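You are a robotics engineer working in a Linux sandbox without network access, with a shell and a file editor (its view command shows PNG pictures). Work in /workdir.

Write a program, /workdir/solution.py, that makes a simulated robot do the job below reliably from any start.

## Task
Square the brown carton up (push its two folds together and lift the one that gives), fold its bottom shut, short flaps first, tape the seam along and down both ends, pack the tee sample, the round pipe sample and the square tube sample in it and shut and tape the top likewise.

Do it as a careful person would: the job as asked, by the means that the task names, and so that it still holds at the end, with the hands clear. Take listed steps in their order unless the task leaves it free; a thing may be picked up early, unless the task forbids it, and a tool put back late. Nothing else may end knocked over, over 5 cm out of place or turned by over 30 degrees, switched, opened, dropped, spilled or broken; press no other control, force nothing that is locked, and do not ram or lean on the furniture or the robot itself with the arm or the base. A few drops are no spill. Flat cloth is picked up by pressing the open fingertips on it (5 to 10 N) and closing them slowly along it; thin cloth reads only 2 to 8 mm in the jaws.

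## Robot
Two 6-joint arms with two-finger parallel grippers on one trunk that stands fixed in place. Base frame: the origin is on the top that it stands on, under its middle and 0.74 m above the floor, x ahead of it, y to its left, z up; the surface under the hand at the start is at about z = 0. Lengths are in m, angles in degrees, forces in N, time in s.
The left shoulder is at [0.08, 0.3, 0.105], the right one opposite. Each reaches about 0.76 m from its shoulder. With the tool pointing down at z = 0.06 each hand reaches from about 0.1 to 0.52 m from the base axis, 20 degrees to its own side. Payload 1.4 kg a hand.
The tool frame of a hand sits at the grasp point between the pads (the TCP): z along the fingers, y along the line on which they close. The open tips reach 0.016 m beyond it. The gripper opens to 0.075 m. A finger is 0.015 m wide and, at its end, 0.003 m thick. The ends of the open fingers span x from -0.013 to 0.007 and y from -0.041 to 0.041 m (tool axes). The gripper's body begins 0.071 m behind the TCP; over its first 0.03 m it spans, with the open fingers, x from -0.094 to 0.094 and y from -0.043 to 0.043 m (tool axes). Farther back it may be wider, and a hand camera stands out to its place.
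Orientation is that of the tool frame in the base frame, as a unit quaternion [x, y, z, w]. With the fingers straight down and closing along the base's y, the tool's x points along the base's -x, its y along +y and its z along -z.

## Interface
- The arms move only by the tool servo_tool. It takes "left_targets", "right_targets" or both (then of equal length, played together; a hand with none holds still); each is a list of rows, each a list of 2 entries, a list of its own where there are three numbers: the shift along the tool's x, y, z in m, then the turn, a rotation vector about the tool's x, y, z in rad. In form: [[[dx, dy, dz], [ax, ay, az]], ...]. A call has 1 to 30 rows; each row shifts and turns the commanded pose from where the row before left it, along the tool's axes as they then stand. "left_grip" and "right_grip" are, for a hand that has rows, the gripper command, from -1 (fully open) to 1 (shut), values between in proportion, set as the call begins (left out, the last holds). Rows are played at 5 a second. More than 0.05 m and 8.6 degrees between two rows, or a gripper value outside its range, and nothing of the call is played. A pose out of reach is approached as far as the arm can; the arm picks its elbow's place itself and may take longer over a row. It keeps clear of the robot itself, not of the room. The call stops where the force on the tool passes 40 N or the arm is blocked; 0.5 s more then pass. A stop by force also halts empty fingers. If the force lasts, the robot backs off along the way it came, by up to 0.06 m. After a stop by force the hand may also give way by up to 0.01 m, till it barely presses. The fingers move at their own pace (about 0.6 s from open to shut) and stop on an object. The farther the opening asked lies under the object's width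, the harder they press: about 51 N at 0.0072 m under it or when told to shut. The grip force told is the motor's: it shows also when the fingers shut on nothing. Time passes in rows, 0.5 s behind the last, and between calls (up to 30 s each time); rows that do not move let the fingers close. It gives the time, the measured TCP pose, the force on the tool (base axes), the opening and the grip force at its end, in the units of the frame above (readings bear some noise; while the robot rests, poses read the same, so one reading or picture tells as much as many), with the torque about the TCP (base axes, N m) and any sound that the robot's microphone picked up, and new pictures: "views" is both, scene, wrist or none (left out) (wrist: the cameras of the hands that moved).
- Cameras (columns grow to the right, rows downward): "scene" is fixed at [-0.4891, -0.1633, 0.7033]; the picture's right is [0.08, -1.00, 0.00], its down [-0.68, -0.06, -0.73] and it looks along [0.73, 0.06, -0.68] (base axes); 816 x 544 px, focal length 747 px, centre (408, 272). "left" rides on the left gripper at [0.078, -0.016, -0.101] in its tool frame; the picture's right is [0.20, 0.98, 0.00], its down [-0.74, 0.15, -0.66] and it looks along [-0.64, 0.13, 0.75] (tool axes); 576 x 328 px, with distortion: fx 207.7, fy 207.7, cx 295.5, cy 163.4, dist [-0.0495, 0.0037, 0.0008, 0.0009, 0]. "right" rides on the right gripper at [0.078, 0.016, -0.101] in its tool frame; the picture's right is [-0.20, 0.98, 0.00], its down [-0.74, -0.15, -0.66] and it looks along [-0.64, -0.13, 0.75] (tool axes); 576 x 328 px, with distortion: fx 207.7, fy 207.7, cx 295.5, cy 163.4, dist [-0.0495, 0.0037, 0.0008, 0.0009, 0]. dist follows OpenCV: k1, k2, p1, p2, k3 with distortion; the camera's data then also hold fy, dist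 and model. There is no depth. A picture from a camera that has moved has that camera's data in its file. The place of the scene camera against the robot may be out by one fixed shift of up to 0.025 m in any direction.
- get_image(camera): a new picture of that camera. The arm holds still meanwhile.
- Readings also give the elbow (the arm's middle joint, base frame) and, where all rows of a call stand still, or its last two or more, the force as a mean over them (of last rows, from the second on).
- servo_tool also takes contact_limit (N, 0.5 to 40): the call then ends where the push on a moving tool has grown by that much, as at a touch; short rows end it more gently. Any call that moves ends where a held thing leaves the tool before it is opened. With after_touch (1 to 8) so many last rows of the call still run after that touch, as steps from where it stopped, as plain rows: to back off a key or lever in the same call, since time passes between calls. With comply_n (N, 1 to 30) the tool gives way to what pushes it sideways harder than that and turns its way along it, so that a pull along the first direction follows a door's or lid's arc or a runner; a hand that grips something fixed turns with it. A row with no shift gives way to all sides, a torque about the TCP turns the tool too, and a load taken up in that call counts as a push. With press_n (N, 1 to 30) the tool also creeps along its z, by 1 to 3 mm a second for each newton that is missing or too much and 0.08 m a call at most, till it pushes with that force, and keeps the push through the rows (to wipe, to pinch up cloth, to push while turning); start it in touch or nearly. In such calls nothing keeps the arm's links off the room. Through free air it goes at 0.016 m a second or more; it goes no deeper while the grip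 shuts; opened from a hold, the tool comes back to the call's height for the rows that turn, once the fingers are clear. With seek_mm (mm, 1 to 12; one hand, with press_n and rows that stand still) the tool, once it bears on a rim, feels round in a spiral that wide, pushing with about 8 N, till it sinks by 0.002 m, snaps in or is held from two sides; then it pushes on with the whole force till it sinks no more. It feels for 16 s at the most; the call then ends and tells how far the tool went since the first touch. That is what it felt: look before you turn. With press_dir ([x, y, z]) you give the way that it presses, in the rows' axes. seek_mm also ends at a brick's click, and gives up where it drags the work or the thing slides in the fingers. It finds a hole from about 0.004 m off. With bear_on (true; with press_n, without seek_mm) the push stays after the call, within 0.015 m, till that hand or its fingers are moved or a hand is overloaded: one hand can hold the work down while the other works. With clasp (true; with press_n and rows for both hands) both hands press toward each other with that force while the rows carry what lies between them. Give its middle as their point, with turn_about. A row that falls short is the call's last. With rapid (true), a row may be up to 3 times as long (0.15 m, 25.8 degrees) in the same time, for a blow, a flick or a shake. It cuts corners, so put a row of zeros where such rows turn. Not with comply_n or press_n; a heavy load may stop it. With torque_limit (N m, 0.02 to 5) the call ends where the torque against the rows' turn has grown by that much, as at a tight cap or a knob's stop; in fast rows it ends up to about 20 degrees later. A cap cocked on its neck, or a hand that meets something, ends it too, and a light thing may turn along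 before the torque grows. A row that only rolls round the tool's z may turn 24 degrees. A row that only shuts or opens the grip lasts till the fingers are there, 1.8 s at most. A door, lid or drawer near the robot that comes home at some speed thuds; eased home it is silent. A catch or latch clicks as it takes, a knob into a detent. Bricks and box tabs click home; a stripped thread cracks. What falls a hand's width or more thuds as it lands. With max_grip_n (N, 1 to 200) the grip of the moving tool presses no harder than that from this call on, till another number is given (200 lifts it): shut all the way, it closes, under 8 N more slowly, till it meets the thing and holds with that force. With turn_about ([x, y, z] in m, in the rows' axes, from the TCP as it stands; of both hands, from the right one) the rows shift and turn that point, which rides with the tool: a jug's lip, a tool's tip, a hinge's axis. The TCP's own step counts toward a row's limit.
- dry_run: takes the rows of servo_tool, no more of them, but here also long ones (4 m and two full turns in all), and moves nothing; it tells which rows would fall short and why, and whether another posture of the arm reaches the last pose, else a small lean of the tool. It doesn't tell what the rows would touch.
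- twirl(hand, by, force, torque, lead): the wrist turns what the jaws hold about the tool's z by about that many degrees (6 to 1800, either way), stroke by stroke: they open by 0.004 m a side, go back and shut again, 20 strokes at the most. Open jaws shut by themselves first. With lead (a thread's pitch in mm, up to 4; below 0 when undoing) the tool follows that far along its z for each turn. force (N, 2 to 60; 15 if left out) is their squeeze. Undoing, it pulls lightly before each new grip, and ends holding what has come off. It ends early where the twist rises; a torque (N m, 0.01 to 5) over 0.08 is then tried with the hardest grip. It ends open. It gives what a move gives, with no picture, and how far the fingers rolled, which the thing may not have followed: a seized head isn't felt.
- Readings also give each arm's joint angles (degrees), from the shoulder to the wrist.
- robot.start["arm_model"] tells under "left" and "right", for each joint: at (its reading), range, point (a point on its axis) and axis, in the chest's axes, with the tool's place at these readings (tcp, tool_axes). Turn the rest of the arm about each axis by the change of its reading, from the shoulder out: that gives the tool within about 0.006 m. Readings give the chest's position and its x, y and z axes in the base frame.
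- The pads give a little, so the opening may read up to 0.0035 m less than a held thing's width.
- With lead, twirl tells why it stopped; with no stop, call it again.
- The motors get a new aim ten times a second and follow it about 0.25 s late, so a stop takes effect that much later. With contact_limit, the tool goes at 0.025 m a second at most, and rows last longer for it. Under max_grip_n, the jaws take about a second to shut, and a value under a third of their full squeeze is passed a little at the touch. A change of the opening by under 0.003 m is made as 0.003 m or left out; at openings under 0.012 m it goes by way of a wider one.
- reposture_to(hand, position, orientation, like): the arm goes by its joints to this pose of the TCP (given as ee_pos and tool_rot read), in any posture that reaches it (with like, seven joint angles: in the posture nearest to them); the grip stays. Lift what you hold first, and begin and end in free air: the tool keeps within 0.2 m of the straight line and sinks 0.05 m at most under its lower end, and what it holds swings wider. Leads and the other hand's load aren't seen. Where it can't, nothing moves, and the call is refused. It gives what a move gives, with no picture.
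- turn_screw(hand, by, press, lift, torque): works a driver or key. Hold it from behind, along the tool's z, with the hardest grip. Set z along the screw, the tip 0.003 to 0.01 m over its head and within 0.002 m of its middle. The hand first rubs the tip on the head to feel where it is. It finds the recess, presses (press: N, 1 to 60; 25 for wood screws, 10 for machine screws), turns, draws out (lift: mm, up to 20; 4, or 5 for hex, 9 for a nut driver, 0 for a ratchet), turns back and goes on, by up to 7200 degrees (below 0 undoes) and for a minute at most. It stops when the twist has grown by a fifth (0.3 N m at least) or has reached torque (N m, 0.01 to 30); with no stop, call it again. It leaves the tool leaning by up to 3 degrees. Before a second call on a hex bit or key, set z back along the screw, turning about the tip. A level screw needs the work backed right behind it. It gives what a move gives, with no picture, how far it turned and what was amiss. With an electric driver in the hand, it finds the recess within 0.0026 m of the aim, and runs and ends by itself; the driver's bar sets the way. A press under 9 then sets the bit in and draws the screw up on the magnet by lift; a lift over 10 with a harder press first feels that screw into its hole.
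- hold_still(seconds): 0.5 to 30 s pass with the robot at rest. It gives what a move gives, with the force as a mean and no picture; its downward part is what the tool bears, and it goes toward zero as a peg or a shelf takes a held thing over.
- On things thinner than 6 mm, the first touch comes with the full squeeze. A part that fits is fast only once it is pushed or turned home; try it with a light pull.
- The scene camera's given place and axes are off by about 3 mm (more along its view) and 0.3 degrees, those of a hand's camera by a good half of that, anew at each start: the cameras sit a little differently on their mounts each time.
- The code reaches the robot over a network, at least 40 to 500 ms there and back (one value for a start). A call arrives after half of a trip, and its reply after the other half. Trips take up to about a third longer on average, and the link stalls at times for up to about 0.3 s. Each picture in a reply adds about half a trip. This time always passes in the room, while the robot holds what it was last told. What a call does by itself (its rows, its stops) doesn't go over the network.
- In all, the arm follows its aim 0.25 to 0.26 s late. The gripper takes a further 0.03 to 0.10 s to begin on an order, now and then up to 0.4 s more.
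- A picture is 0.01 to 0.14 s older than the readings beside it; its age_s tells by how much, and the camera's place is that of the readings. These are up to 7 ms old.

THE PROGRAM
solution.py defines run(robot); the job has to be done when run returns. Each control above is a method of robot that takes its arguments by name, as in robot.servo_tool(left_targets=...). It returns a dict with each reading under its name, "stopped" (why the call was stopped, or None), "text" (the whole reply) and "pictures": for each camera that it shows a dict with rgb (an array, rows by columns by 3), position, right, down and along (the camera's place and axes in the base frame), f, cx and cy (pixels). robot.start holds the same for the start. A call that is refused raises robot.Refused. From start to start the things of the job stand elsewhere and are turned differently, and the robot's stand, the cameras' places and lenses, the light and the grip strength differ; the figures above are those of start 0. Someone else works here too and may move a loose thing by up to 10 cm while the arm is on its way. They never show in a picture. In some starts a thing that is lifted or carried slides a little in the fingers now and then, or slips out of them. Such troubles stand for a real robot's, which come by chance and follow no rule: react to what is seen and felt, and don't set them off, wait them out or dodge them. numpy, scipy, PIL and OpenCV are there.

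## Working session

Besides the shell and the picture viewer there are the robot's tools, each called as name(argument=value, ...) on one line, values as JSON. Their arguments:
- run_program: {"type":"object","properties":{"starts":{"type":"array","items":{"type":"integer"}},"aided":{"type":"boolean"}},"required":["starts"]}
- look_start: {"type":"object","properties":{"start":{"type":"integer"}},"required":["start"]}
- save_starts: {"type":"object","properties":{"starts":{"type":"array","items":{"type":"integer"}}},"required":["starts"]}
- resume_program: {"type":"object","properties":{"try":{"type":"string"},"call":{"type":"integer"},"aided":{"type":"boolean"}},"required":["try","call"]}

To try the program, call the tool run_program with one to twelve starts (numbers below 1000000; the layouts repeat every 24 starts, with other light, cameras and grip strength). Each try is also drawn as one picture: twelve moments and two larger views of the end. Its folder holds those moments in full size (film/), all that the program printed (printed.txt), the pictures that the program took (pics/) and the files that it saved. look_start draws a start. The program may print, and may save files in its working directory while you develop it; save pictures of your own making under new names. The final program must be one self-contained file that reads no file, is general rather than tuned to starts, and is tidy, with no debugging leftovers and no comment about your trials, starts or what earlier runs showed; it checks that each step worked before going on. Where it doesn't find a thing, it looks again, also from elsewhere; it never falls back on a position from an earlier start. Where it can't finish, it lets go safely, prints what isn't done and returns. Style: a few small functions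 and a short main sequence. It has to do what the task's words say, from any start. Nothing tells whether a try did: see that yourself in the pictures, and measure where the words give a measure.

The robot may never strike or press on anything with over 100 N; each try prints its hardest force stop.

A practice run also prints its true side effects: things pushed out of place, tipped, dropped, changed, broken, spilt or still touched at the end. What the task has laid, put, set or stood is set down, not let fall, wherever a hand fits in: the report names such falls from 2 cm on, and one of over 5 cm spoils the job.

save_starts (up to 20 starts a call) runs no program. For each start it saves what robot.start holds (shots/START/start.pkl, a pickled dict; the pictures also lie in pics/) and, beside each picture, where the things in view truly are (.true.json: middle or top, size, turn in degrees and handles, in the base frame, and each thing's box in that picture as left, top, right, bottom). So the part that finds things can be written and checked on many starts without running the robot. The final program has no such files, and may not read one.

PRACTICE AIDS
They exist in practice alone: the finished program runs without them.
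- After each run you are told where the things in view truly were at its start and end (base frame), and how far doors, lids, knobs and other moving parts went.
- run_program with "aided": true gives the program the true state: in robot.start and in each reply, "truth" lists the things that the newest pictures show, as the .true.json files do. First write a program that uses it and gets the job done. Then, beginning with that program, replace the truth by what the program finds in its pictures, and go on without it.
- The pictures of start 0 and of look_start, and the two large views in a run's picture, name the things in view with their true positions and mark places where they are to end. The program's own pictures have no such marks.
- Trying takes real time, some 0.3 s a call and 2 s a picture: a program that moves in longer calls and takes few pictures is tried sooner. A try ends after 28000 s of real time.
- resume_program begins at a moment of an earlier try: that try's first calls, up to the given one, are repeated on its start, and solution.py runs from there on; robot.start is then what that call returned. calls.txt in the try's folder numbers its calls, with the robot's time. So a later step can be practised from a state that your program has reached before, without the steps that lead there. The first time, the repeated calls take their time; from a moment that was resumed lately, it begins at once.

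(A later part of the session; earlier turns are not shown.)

View /workdir/viz/m0.png

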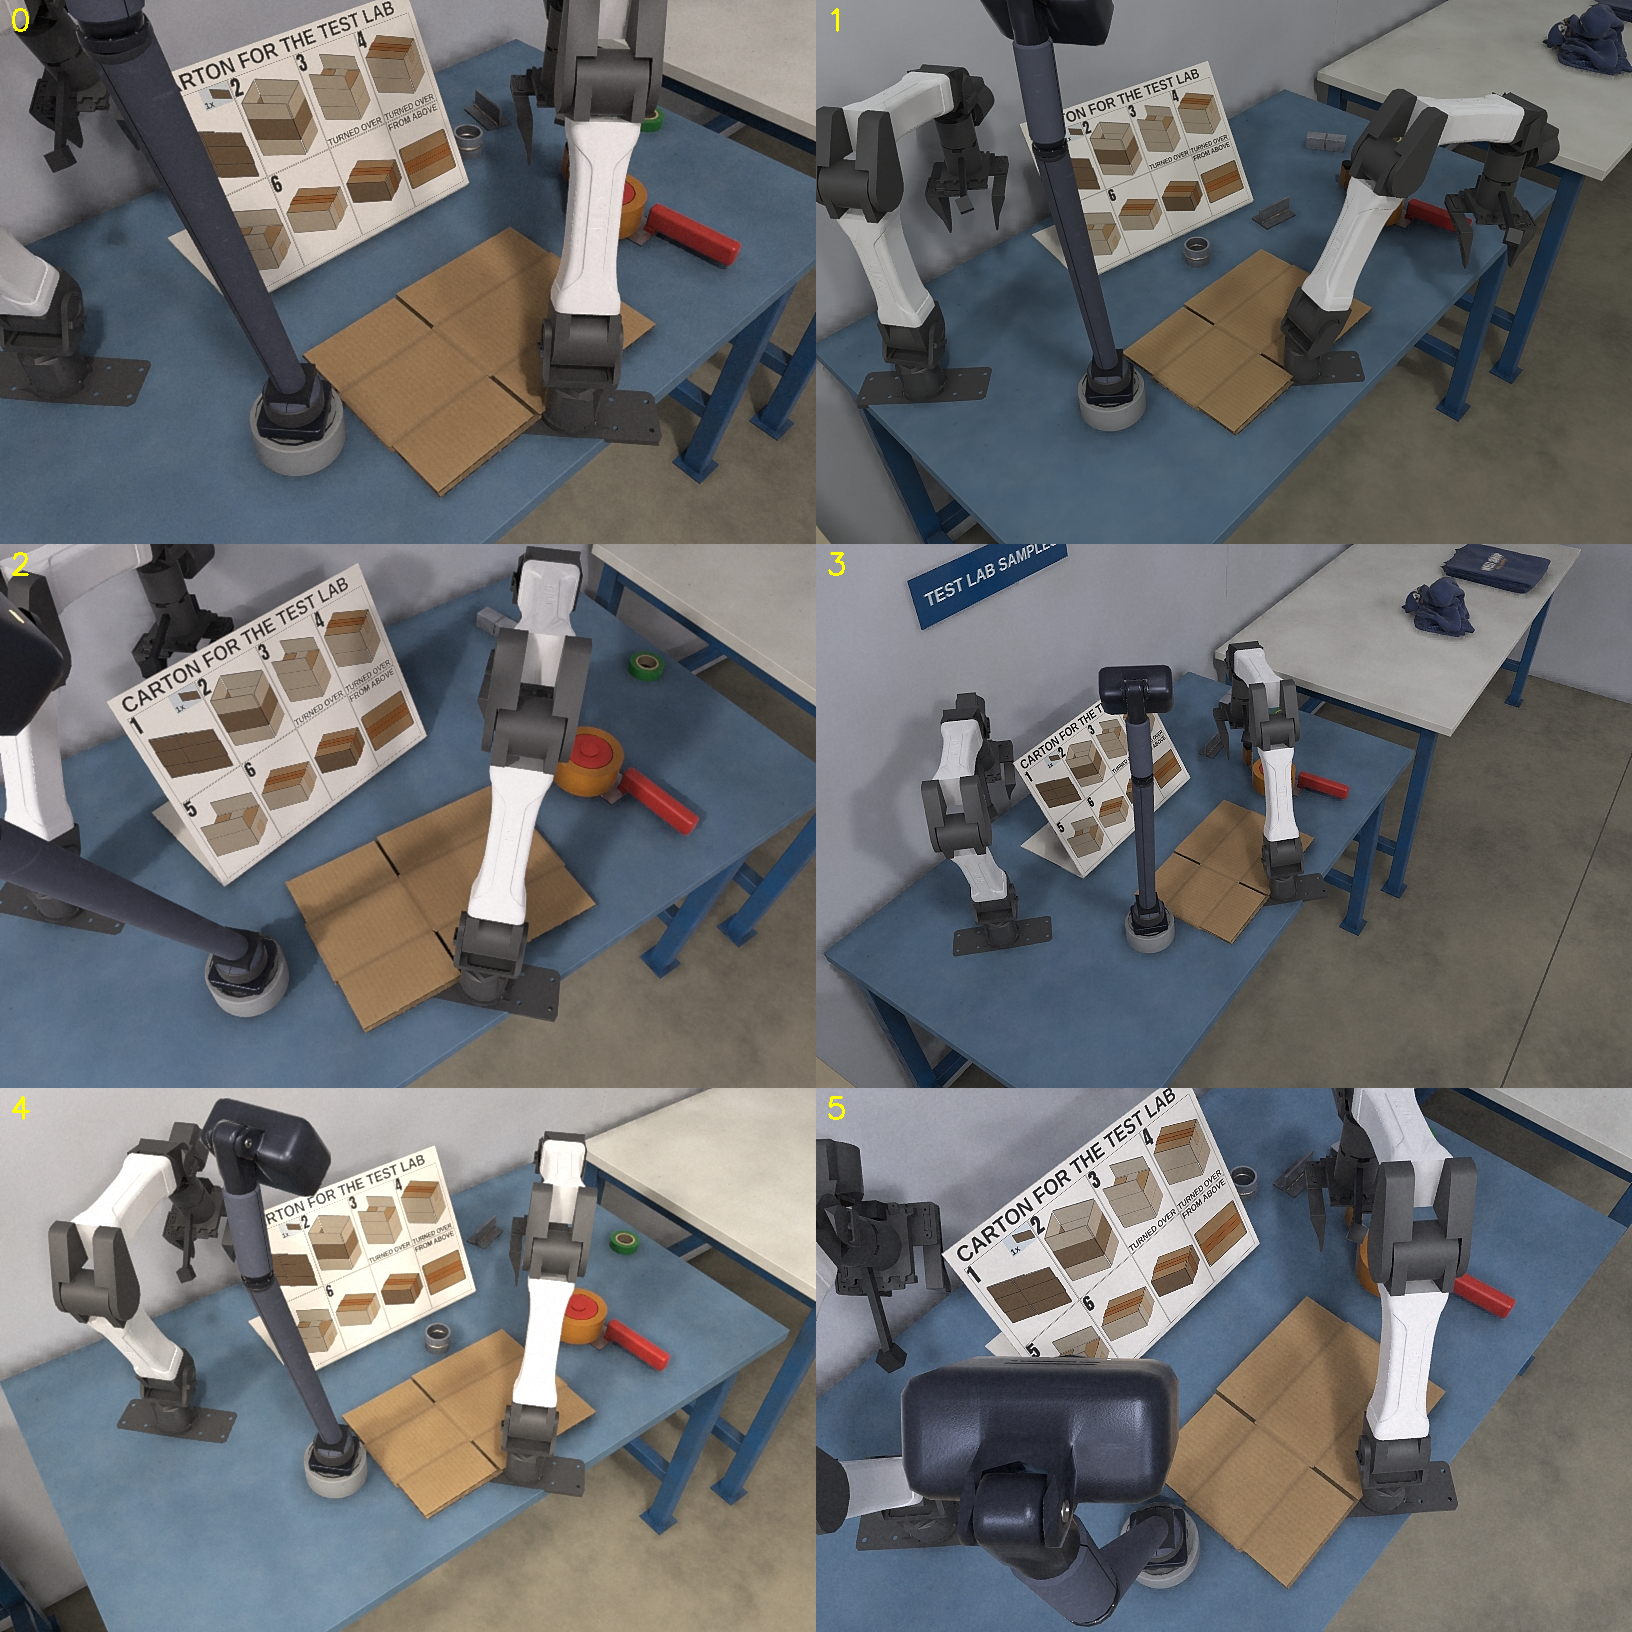

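View /workdir/viz/m1.png

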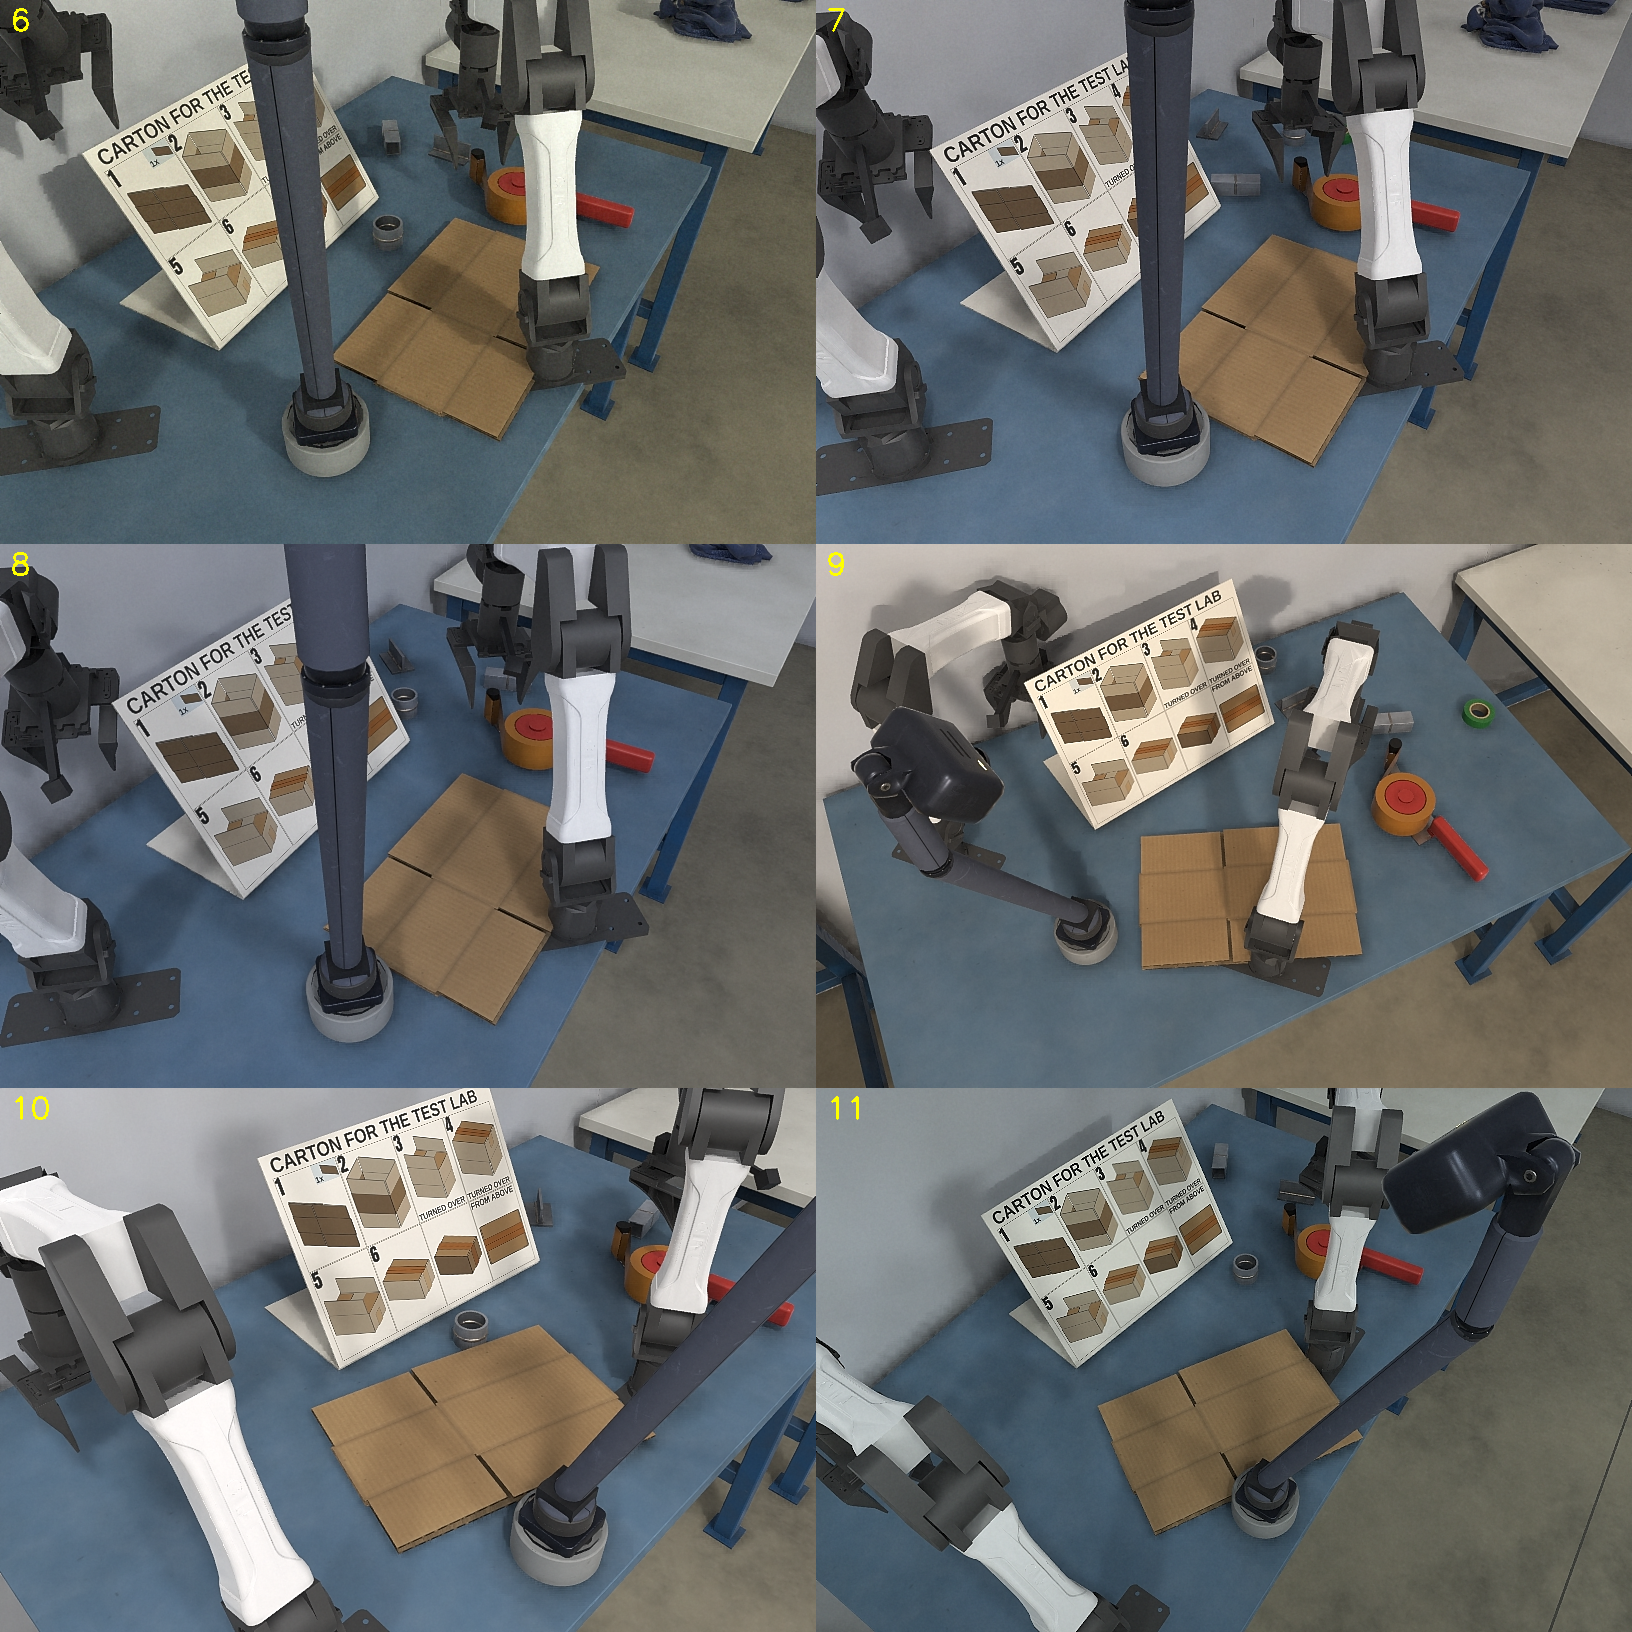

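View /workdir/viz/m2.png

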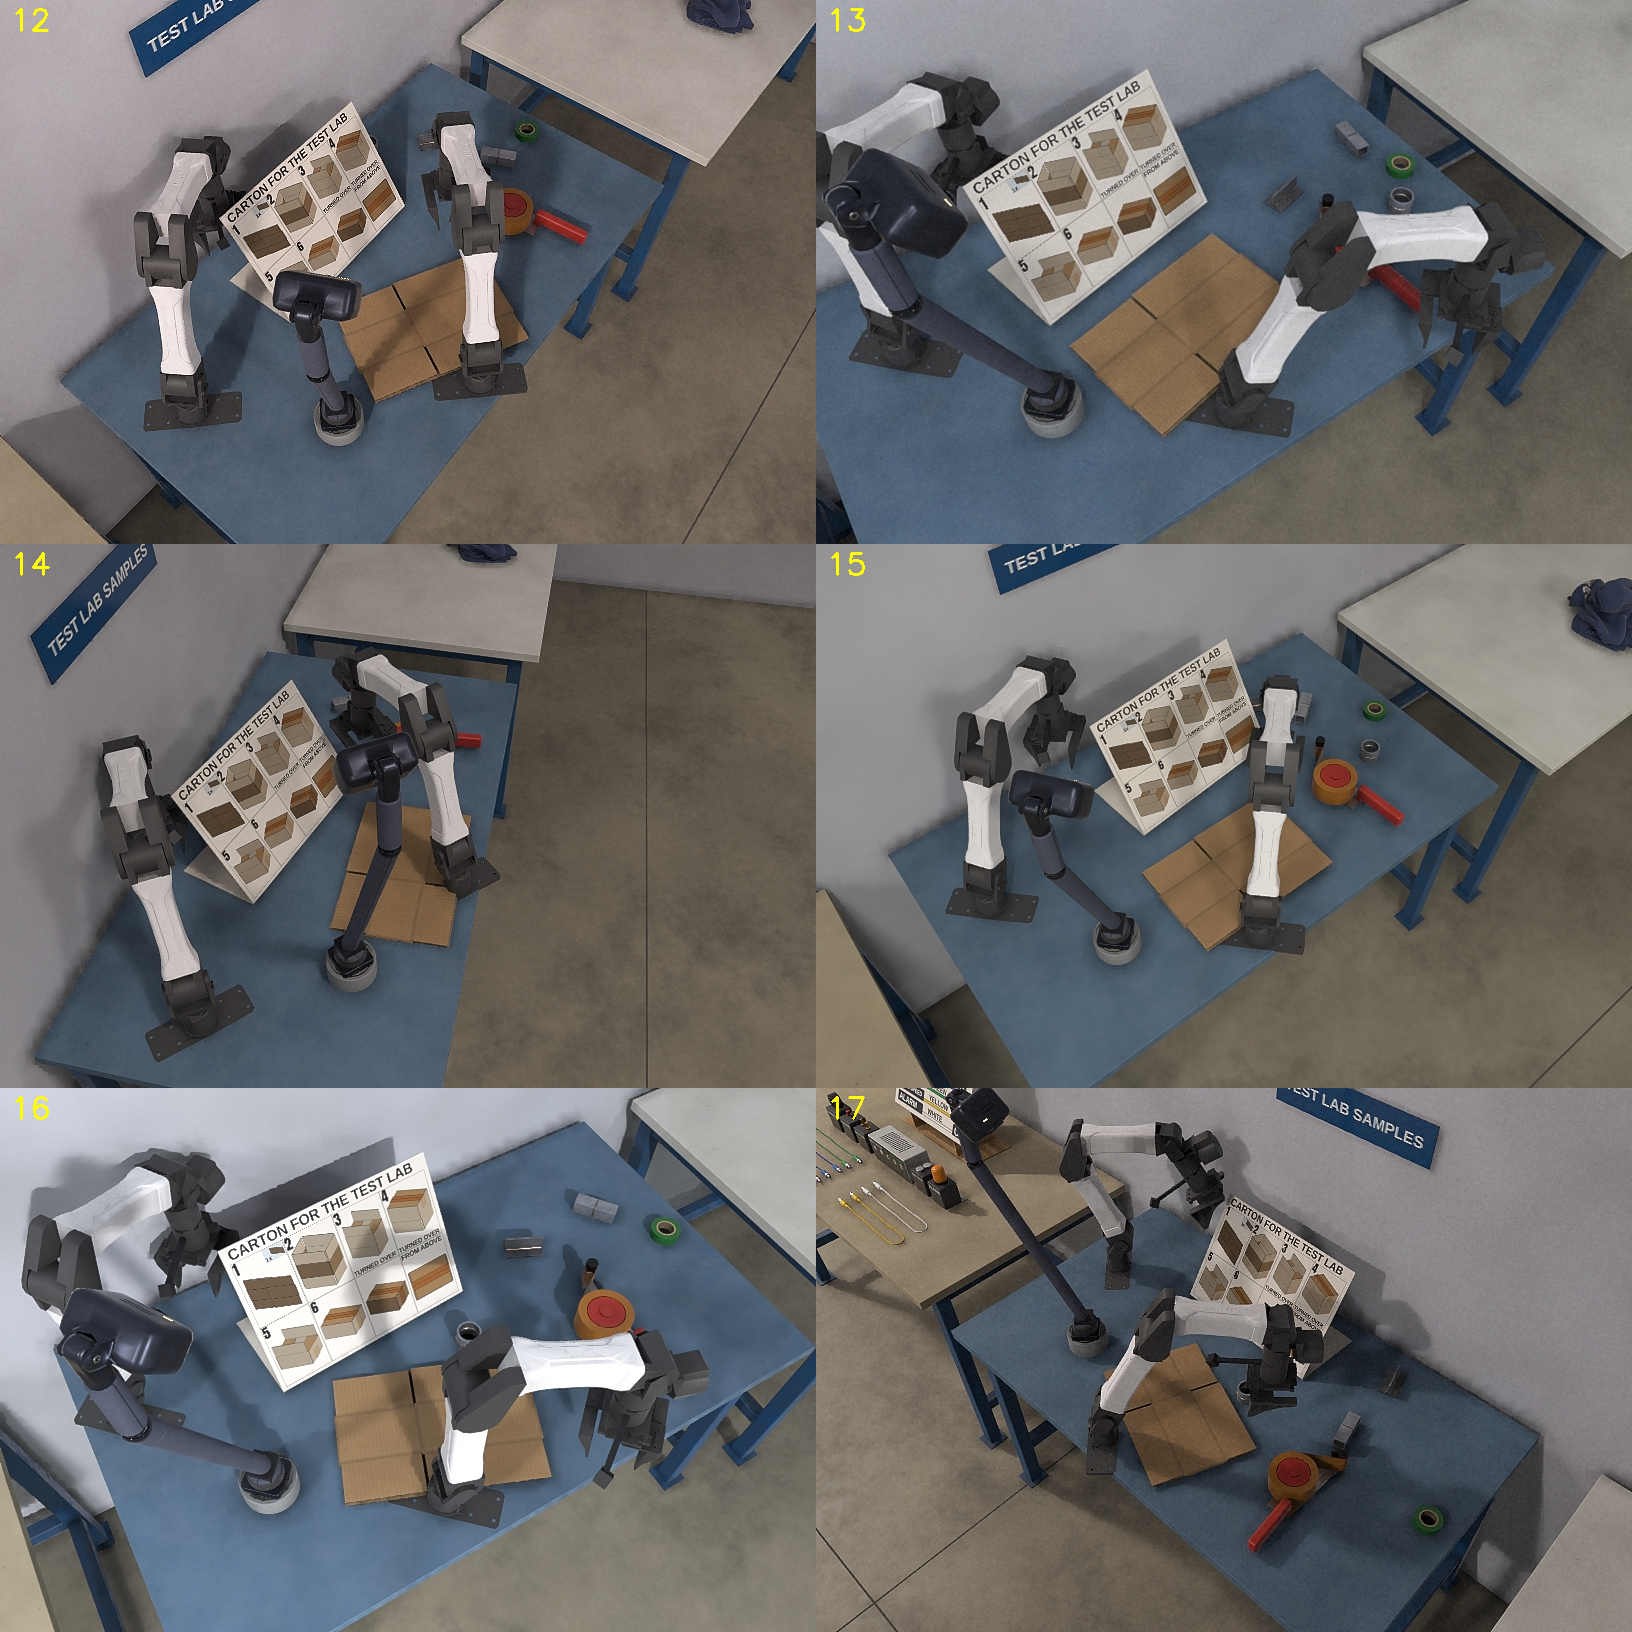

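View /workdir/viz/m3.png

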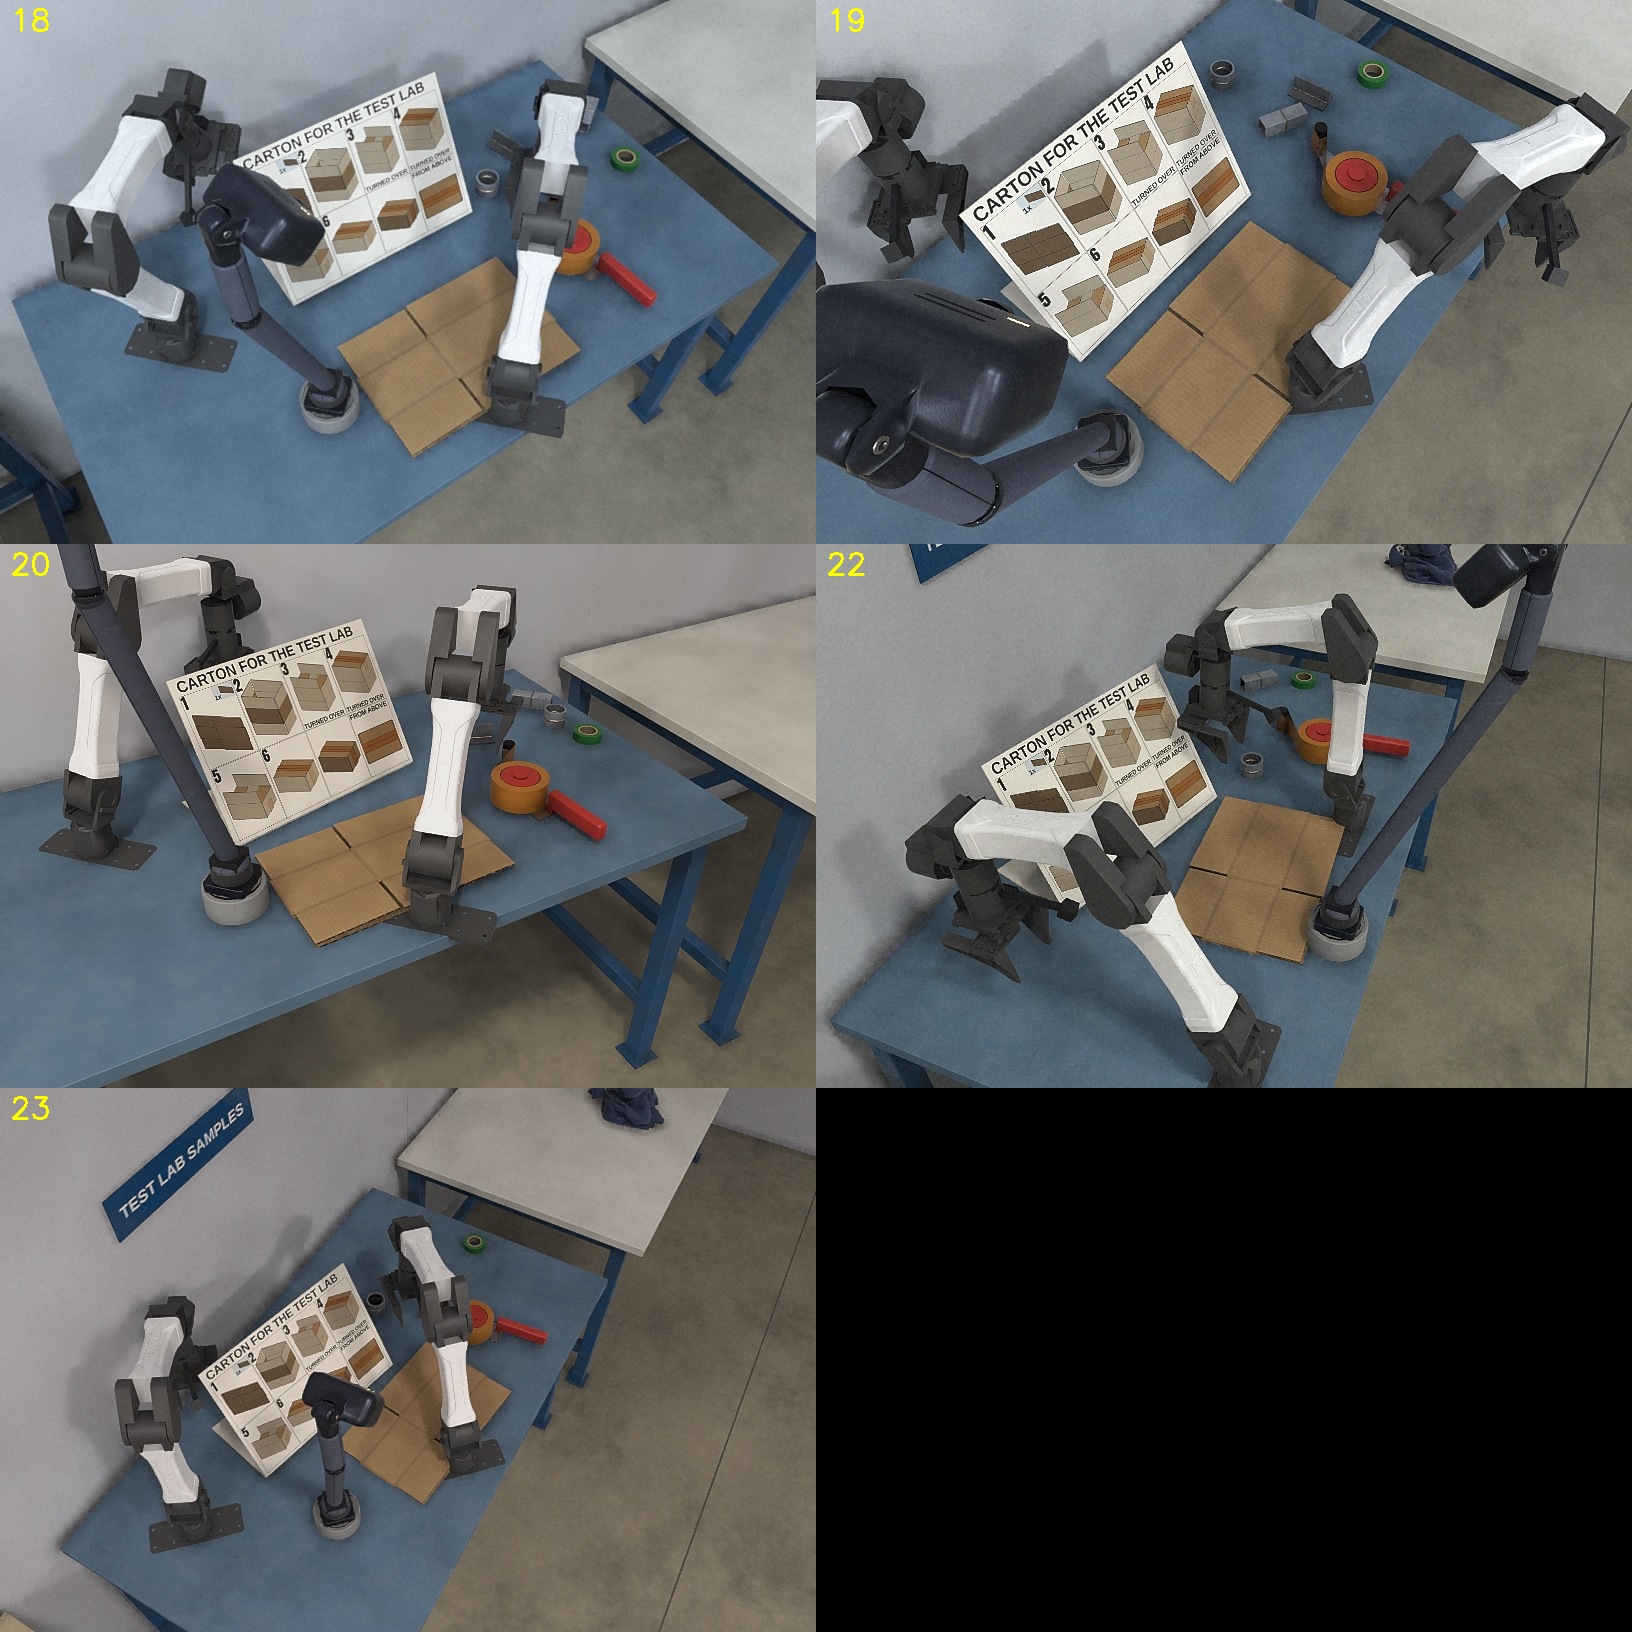

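```bash
cd /workdir; python3 - <<'E'
import pickle,cv2,numpy as np
def g(s,c='scene'): return pickle.load(open(f'shots/{s}/start.pkl','rb'))['pictures'][c]['rgb'][:,:,::-1].copy()
a=cv2.resize(g(5)[0:300,110:460],None,fx=3.5,fy=3.5,interpolation=cv2.INTER_CUBIC)
cv2.imwrite('viz/a.png',a)
ims=[g(s,'right') for s in (0,2,9,12,14,15)]
cv2.imwrite('viz/b.png',cv2.resize(np.vstack([np.hstack(ims[i:i+2]) for i in (0,2,4)]),None,fx=1.4,fy=1.4,interpolation=cv2.INTER_CUBIC))
E
```

```text
(no output)
```

View /workdir/viz/a.png

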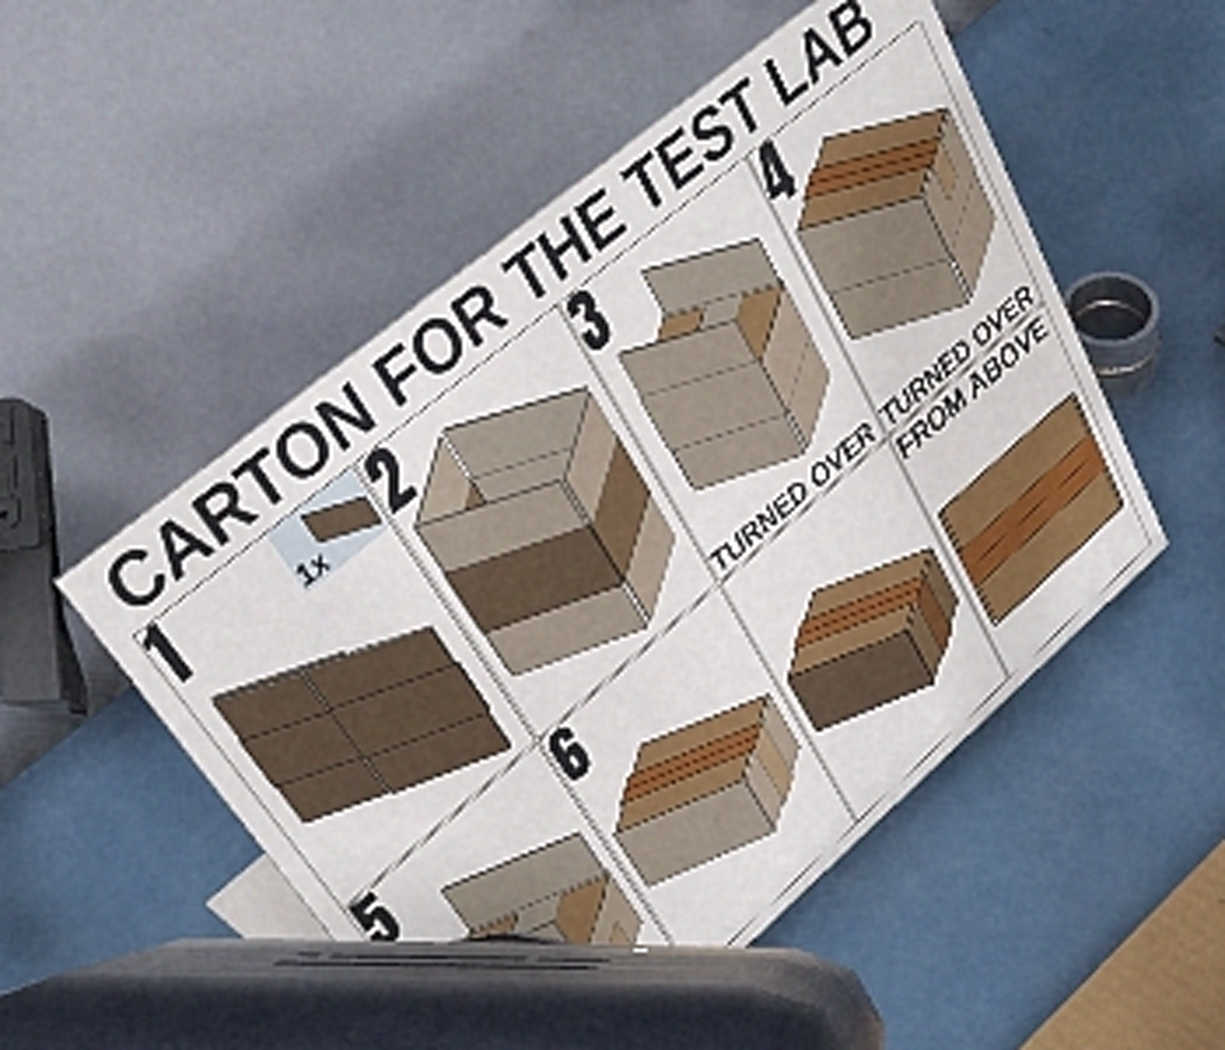

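View /workdir/viz/b.png

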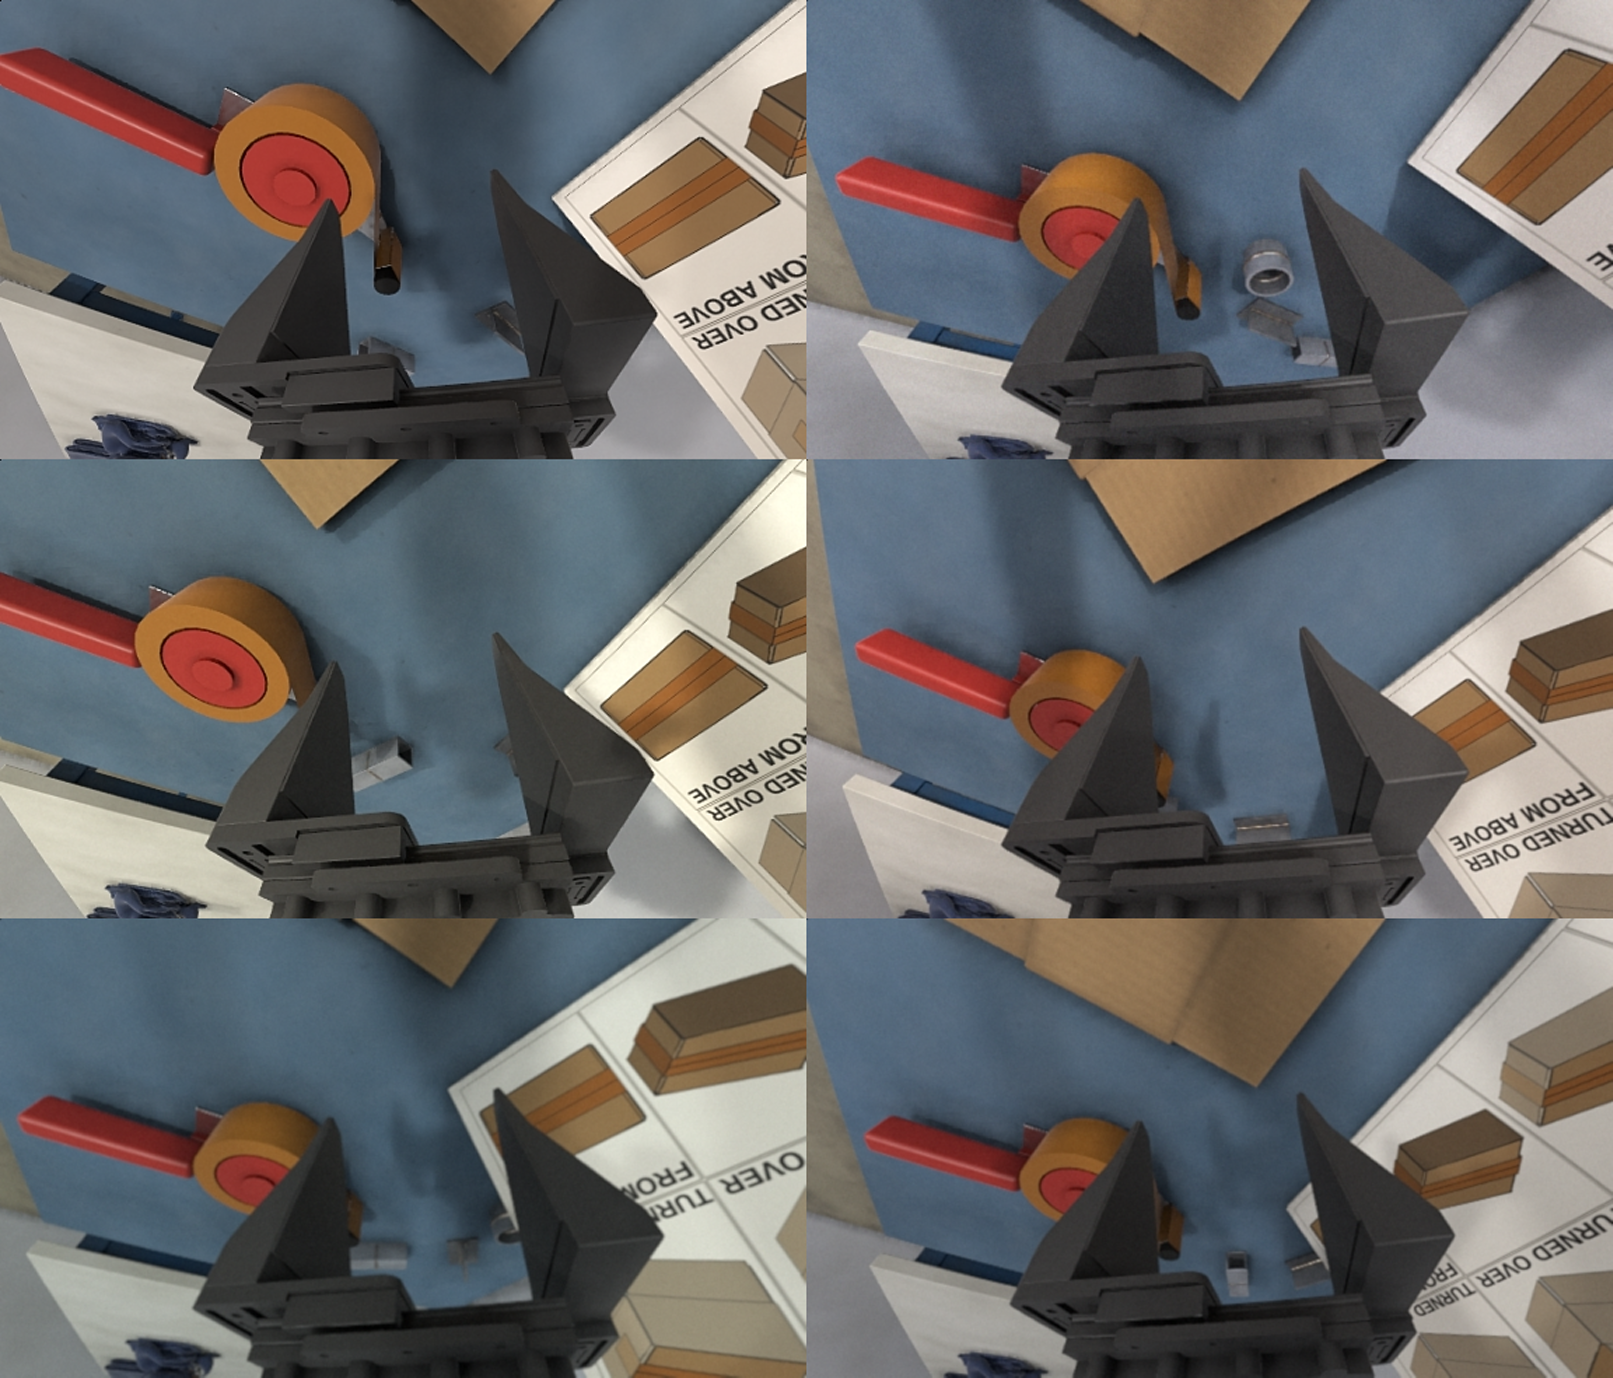

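```bash
cd /workdir; cat > dev/kin.py <<'E'
import numpy as np
from scipy.spatial.transform import Rotation as Rot
def rx(a): c,s=np.cos(a),np.sin(a); return np.array([[1,0,0],[0,c,-s],[0,s,c]])
def ry(a): c,s=np.cos(a),np.sin(a); return np.array([[c,0,s],[0,1,0],[-s,0,c]])
def rz(a): c,s=np.cos(a),np.sin(a); return np.array([[c,-s,0],[s,c,0],[0,0,1]])
def poe(model,q):
    R=np.eye(3);p=np.zeros(3);pts=[];axs=[]
    for at,pt,ax,qi in zip(model['at'],model['point'],model['axis'],q):
        pt=np.array(pt);ax=np.array(ax,float)
        pts.append(R@pt+p);axs.append(R@ax)
        if not ax.any(): continue
        Ri=Rot.from_rotvec(ax/np.linalg.norm(ax)*np.radians(qi-at)).as_matrix()
        p=p+R@(pt-Ri@pt);R=R@Ri
    return R@np.array(model['tcp'])+p+[0,0,.105],R@np.array(model['tool_axes']).T,np.array(pts)+[0,0,.105],np.array(axs)
if __name__=='__main__':
    import pickle
    np.set_printoptions(precision=4,suppress=True)
    for s in (0,1,10):
      d=pickle.load(open(f'shots/{s}/start.pkl','rb'))
      for h in ('left','right'):
        m=d['arm_model'][h]
        p,R,pts,ax=poe(m,[0,0,0,90,0,90,0]);print(s,h,p,'\n',R.round(3).tolist(),'\n',pts.round(4).tolist(),'\n',ax.round(2).tolist())
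E
python3 dev/kin.py
```

```text
0 left [0.5653 0.3    0.3851] 
 [[0.0, 0.0, 1.0], [-0.0, 1.0, -0.0], [-1.0, -0.0, 0.0]] 
 [[0.06, 0.3, 0.0641], [0.08, 0.3, 0.105], [0.08, 0.3, 0.105], [0.08, 0.3, 0.3691], [0.325, 0.2999, 0.429], [0.399, 0.3, 0.4685], [0.4343, 0.3, 0.4291]] 
 [[0.0, 0.0, -1.0], [0.0, 1.0, 0.0], [0.0, 0.0, 0.0], [0.0, 1.0, 0.0], [0.0, 1.0, 0.0], [-0.0, 0.0, 1.0], [-1.0, 0.0, -0.0]]
0 right [ 0.5653 -0.3     0.385 ] 
 [[0.0, -0.0, 1.0], [0.0, 1.0, 0.0], [-1.0, 0.0, 0.0]] 
 [[0.06, -0.3, 0.0641], [0.08, -0.3, 0.105], [0.08, -0.3, 0.105], [0.08, -0.3, 0.369], [0.325, -0.2999, 0.429], [0.3989, -0.3, 0.4685], [0.4343, -0.3, 0.429]] 
 [[0.0, 0.0, 1.0], [-0.0, 1.0, 0.0], [0.0, 0.0, 0.0], [-0.0, 1.0, -0.0], [-0.0, 1.0, 0.0], [-0.0, -0.0, -1.0], [1.0, 0.0, 0.0]]
1 left [0.5653 0.3    0.3852] 
 [[0.0, -0.0, 1.0], [-0.0, 1.0, 0.0], [-1.0, -0.0, 0.0]] 
 [[0.06, 0.3, 0.0641], [0.08, 0.3, 0.105], [0.08, 0.3, 0.105], [0.08, 0.3, 0.3691], [0.3249, 0.3, 0.4291], [0.3989, 0.3001, 0.4686], [0.4343, 0.3, 0.4292]] 
 [[0.0, 0.0, -1.0], [-0.0, 1.0, 0.0], [0.0, 0.0, 0.0], [-0.0, 1.0, -0.0], [-0.0, 1.0, -0.0], [-0.0, 0.0, 1.0], [-1.0, -0.0, -0.0]]
1 right [ 0.5653 -0.3     0.385 ] 
 [[-0.0, 0.0, 1.0], [-0.0, 1.0, -0.0], [-1.0, -0.0, 0.0]] 
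 [[0.06, -0.3, 0.0641], [0.08, -0.2999, 0.105], [0.08, -0.2999, 0.105], [0.08, -0.3, 0.369], [0.325, -0.2999, 0.429], [0.399, -0.3, 0.4685], [0.4343, -0.3, 0.429]] 
 [[0.0, 0.0, 1.0], [-0.0, 1.0, 0.0], [0.0, 0.0, 0.0], [-0.0, 1.0, 0.0], [-0.0, 1.0, 0.0], [-0.0, -0.0, -1.0], [1.0, -0.0, 0.0]]
10 left [0.5653 0.3    0.385 ] 
 [[0.0, -0.0, 1.0], [-0.0, 1.0, 0.0], [-1.0, -0.0, -0.0]] 
 [[0.06, 0.3, 0.0641], [0.08, 0.2999, 0.105], [0.08, 0.2999, 0.105], [0.08, 0.3, 0.369], [0.325, 0.3, 0.429], [0.399, 0.3, 0.4685], [0.4343, 0.3, 0.429]] 
 [[0.0, 0.0, -1.0], [0.0, 1.0, 0.0], [0.0, 0.0, 0.0], [0.0, 1.0, -0.0], [0.0, 1.0, -0.0], [-0.0, 0.0, 1.0], [-1.0, -0.0, 0.0]]
10 right [ 0.5653 -0.3     0.3851] 
 [[-0.0, 0.0, 1.0], [0.0, 1.0, -0.0], [-1.0, -0.0, -0.0]] 
 [[0.06, -0.3, 0.0641], [0.08, -0.3, 0.105], [0.08, -0.3, 0.105], [0.08, -0.3, 0.3691], [0.325, -0.3, 0.4291], [0.399, -0.3, 0.4686], [0.4343, -0.3, 0.4291]] 
 [[0.0, 0.0, 1.0], [0.0, 1.0, 0.0], [0.0, 0.0, 0.0], [0.0, 1.0, -0.0], [0.0, 1.0, 0.0], [0.0, -0.0, -1.0], [1.0, -0.0, -0.0]]
```

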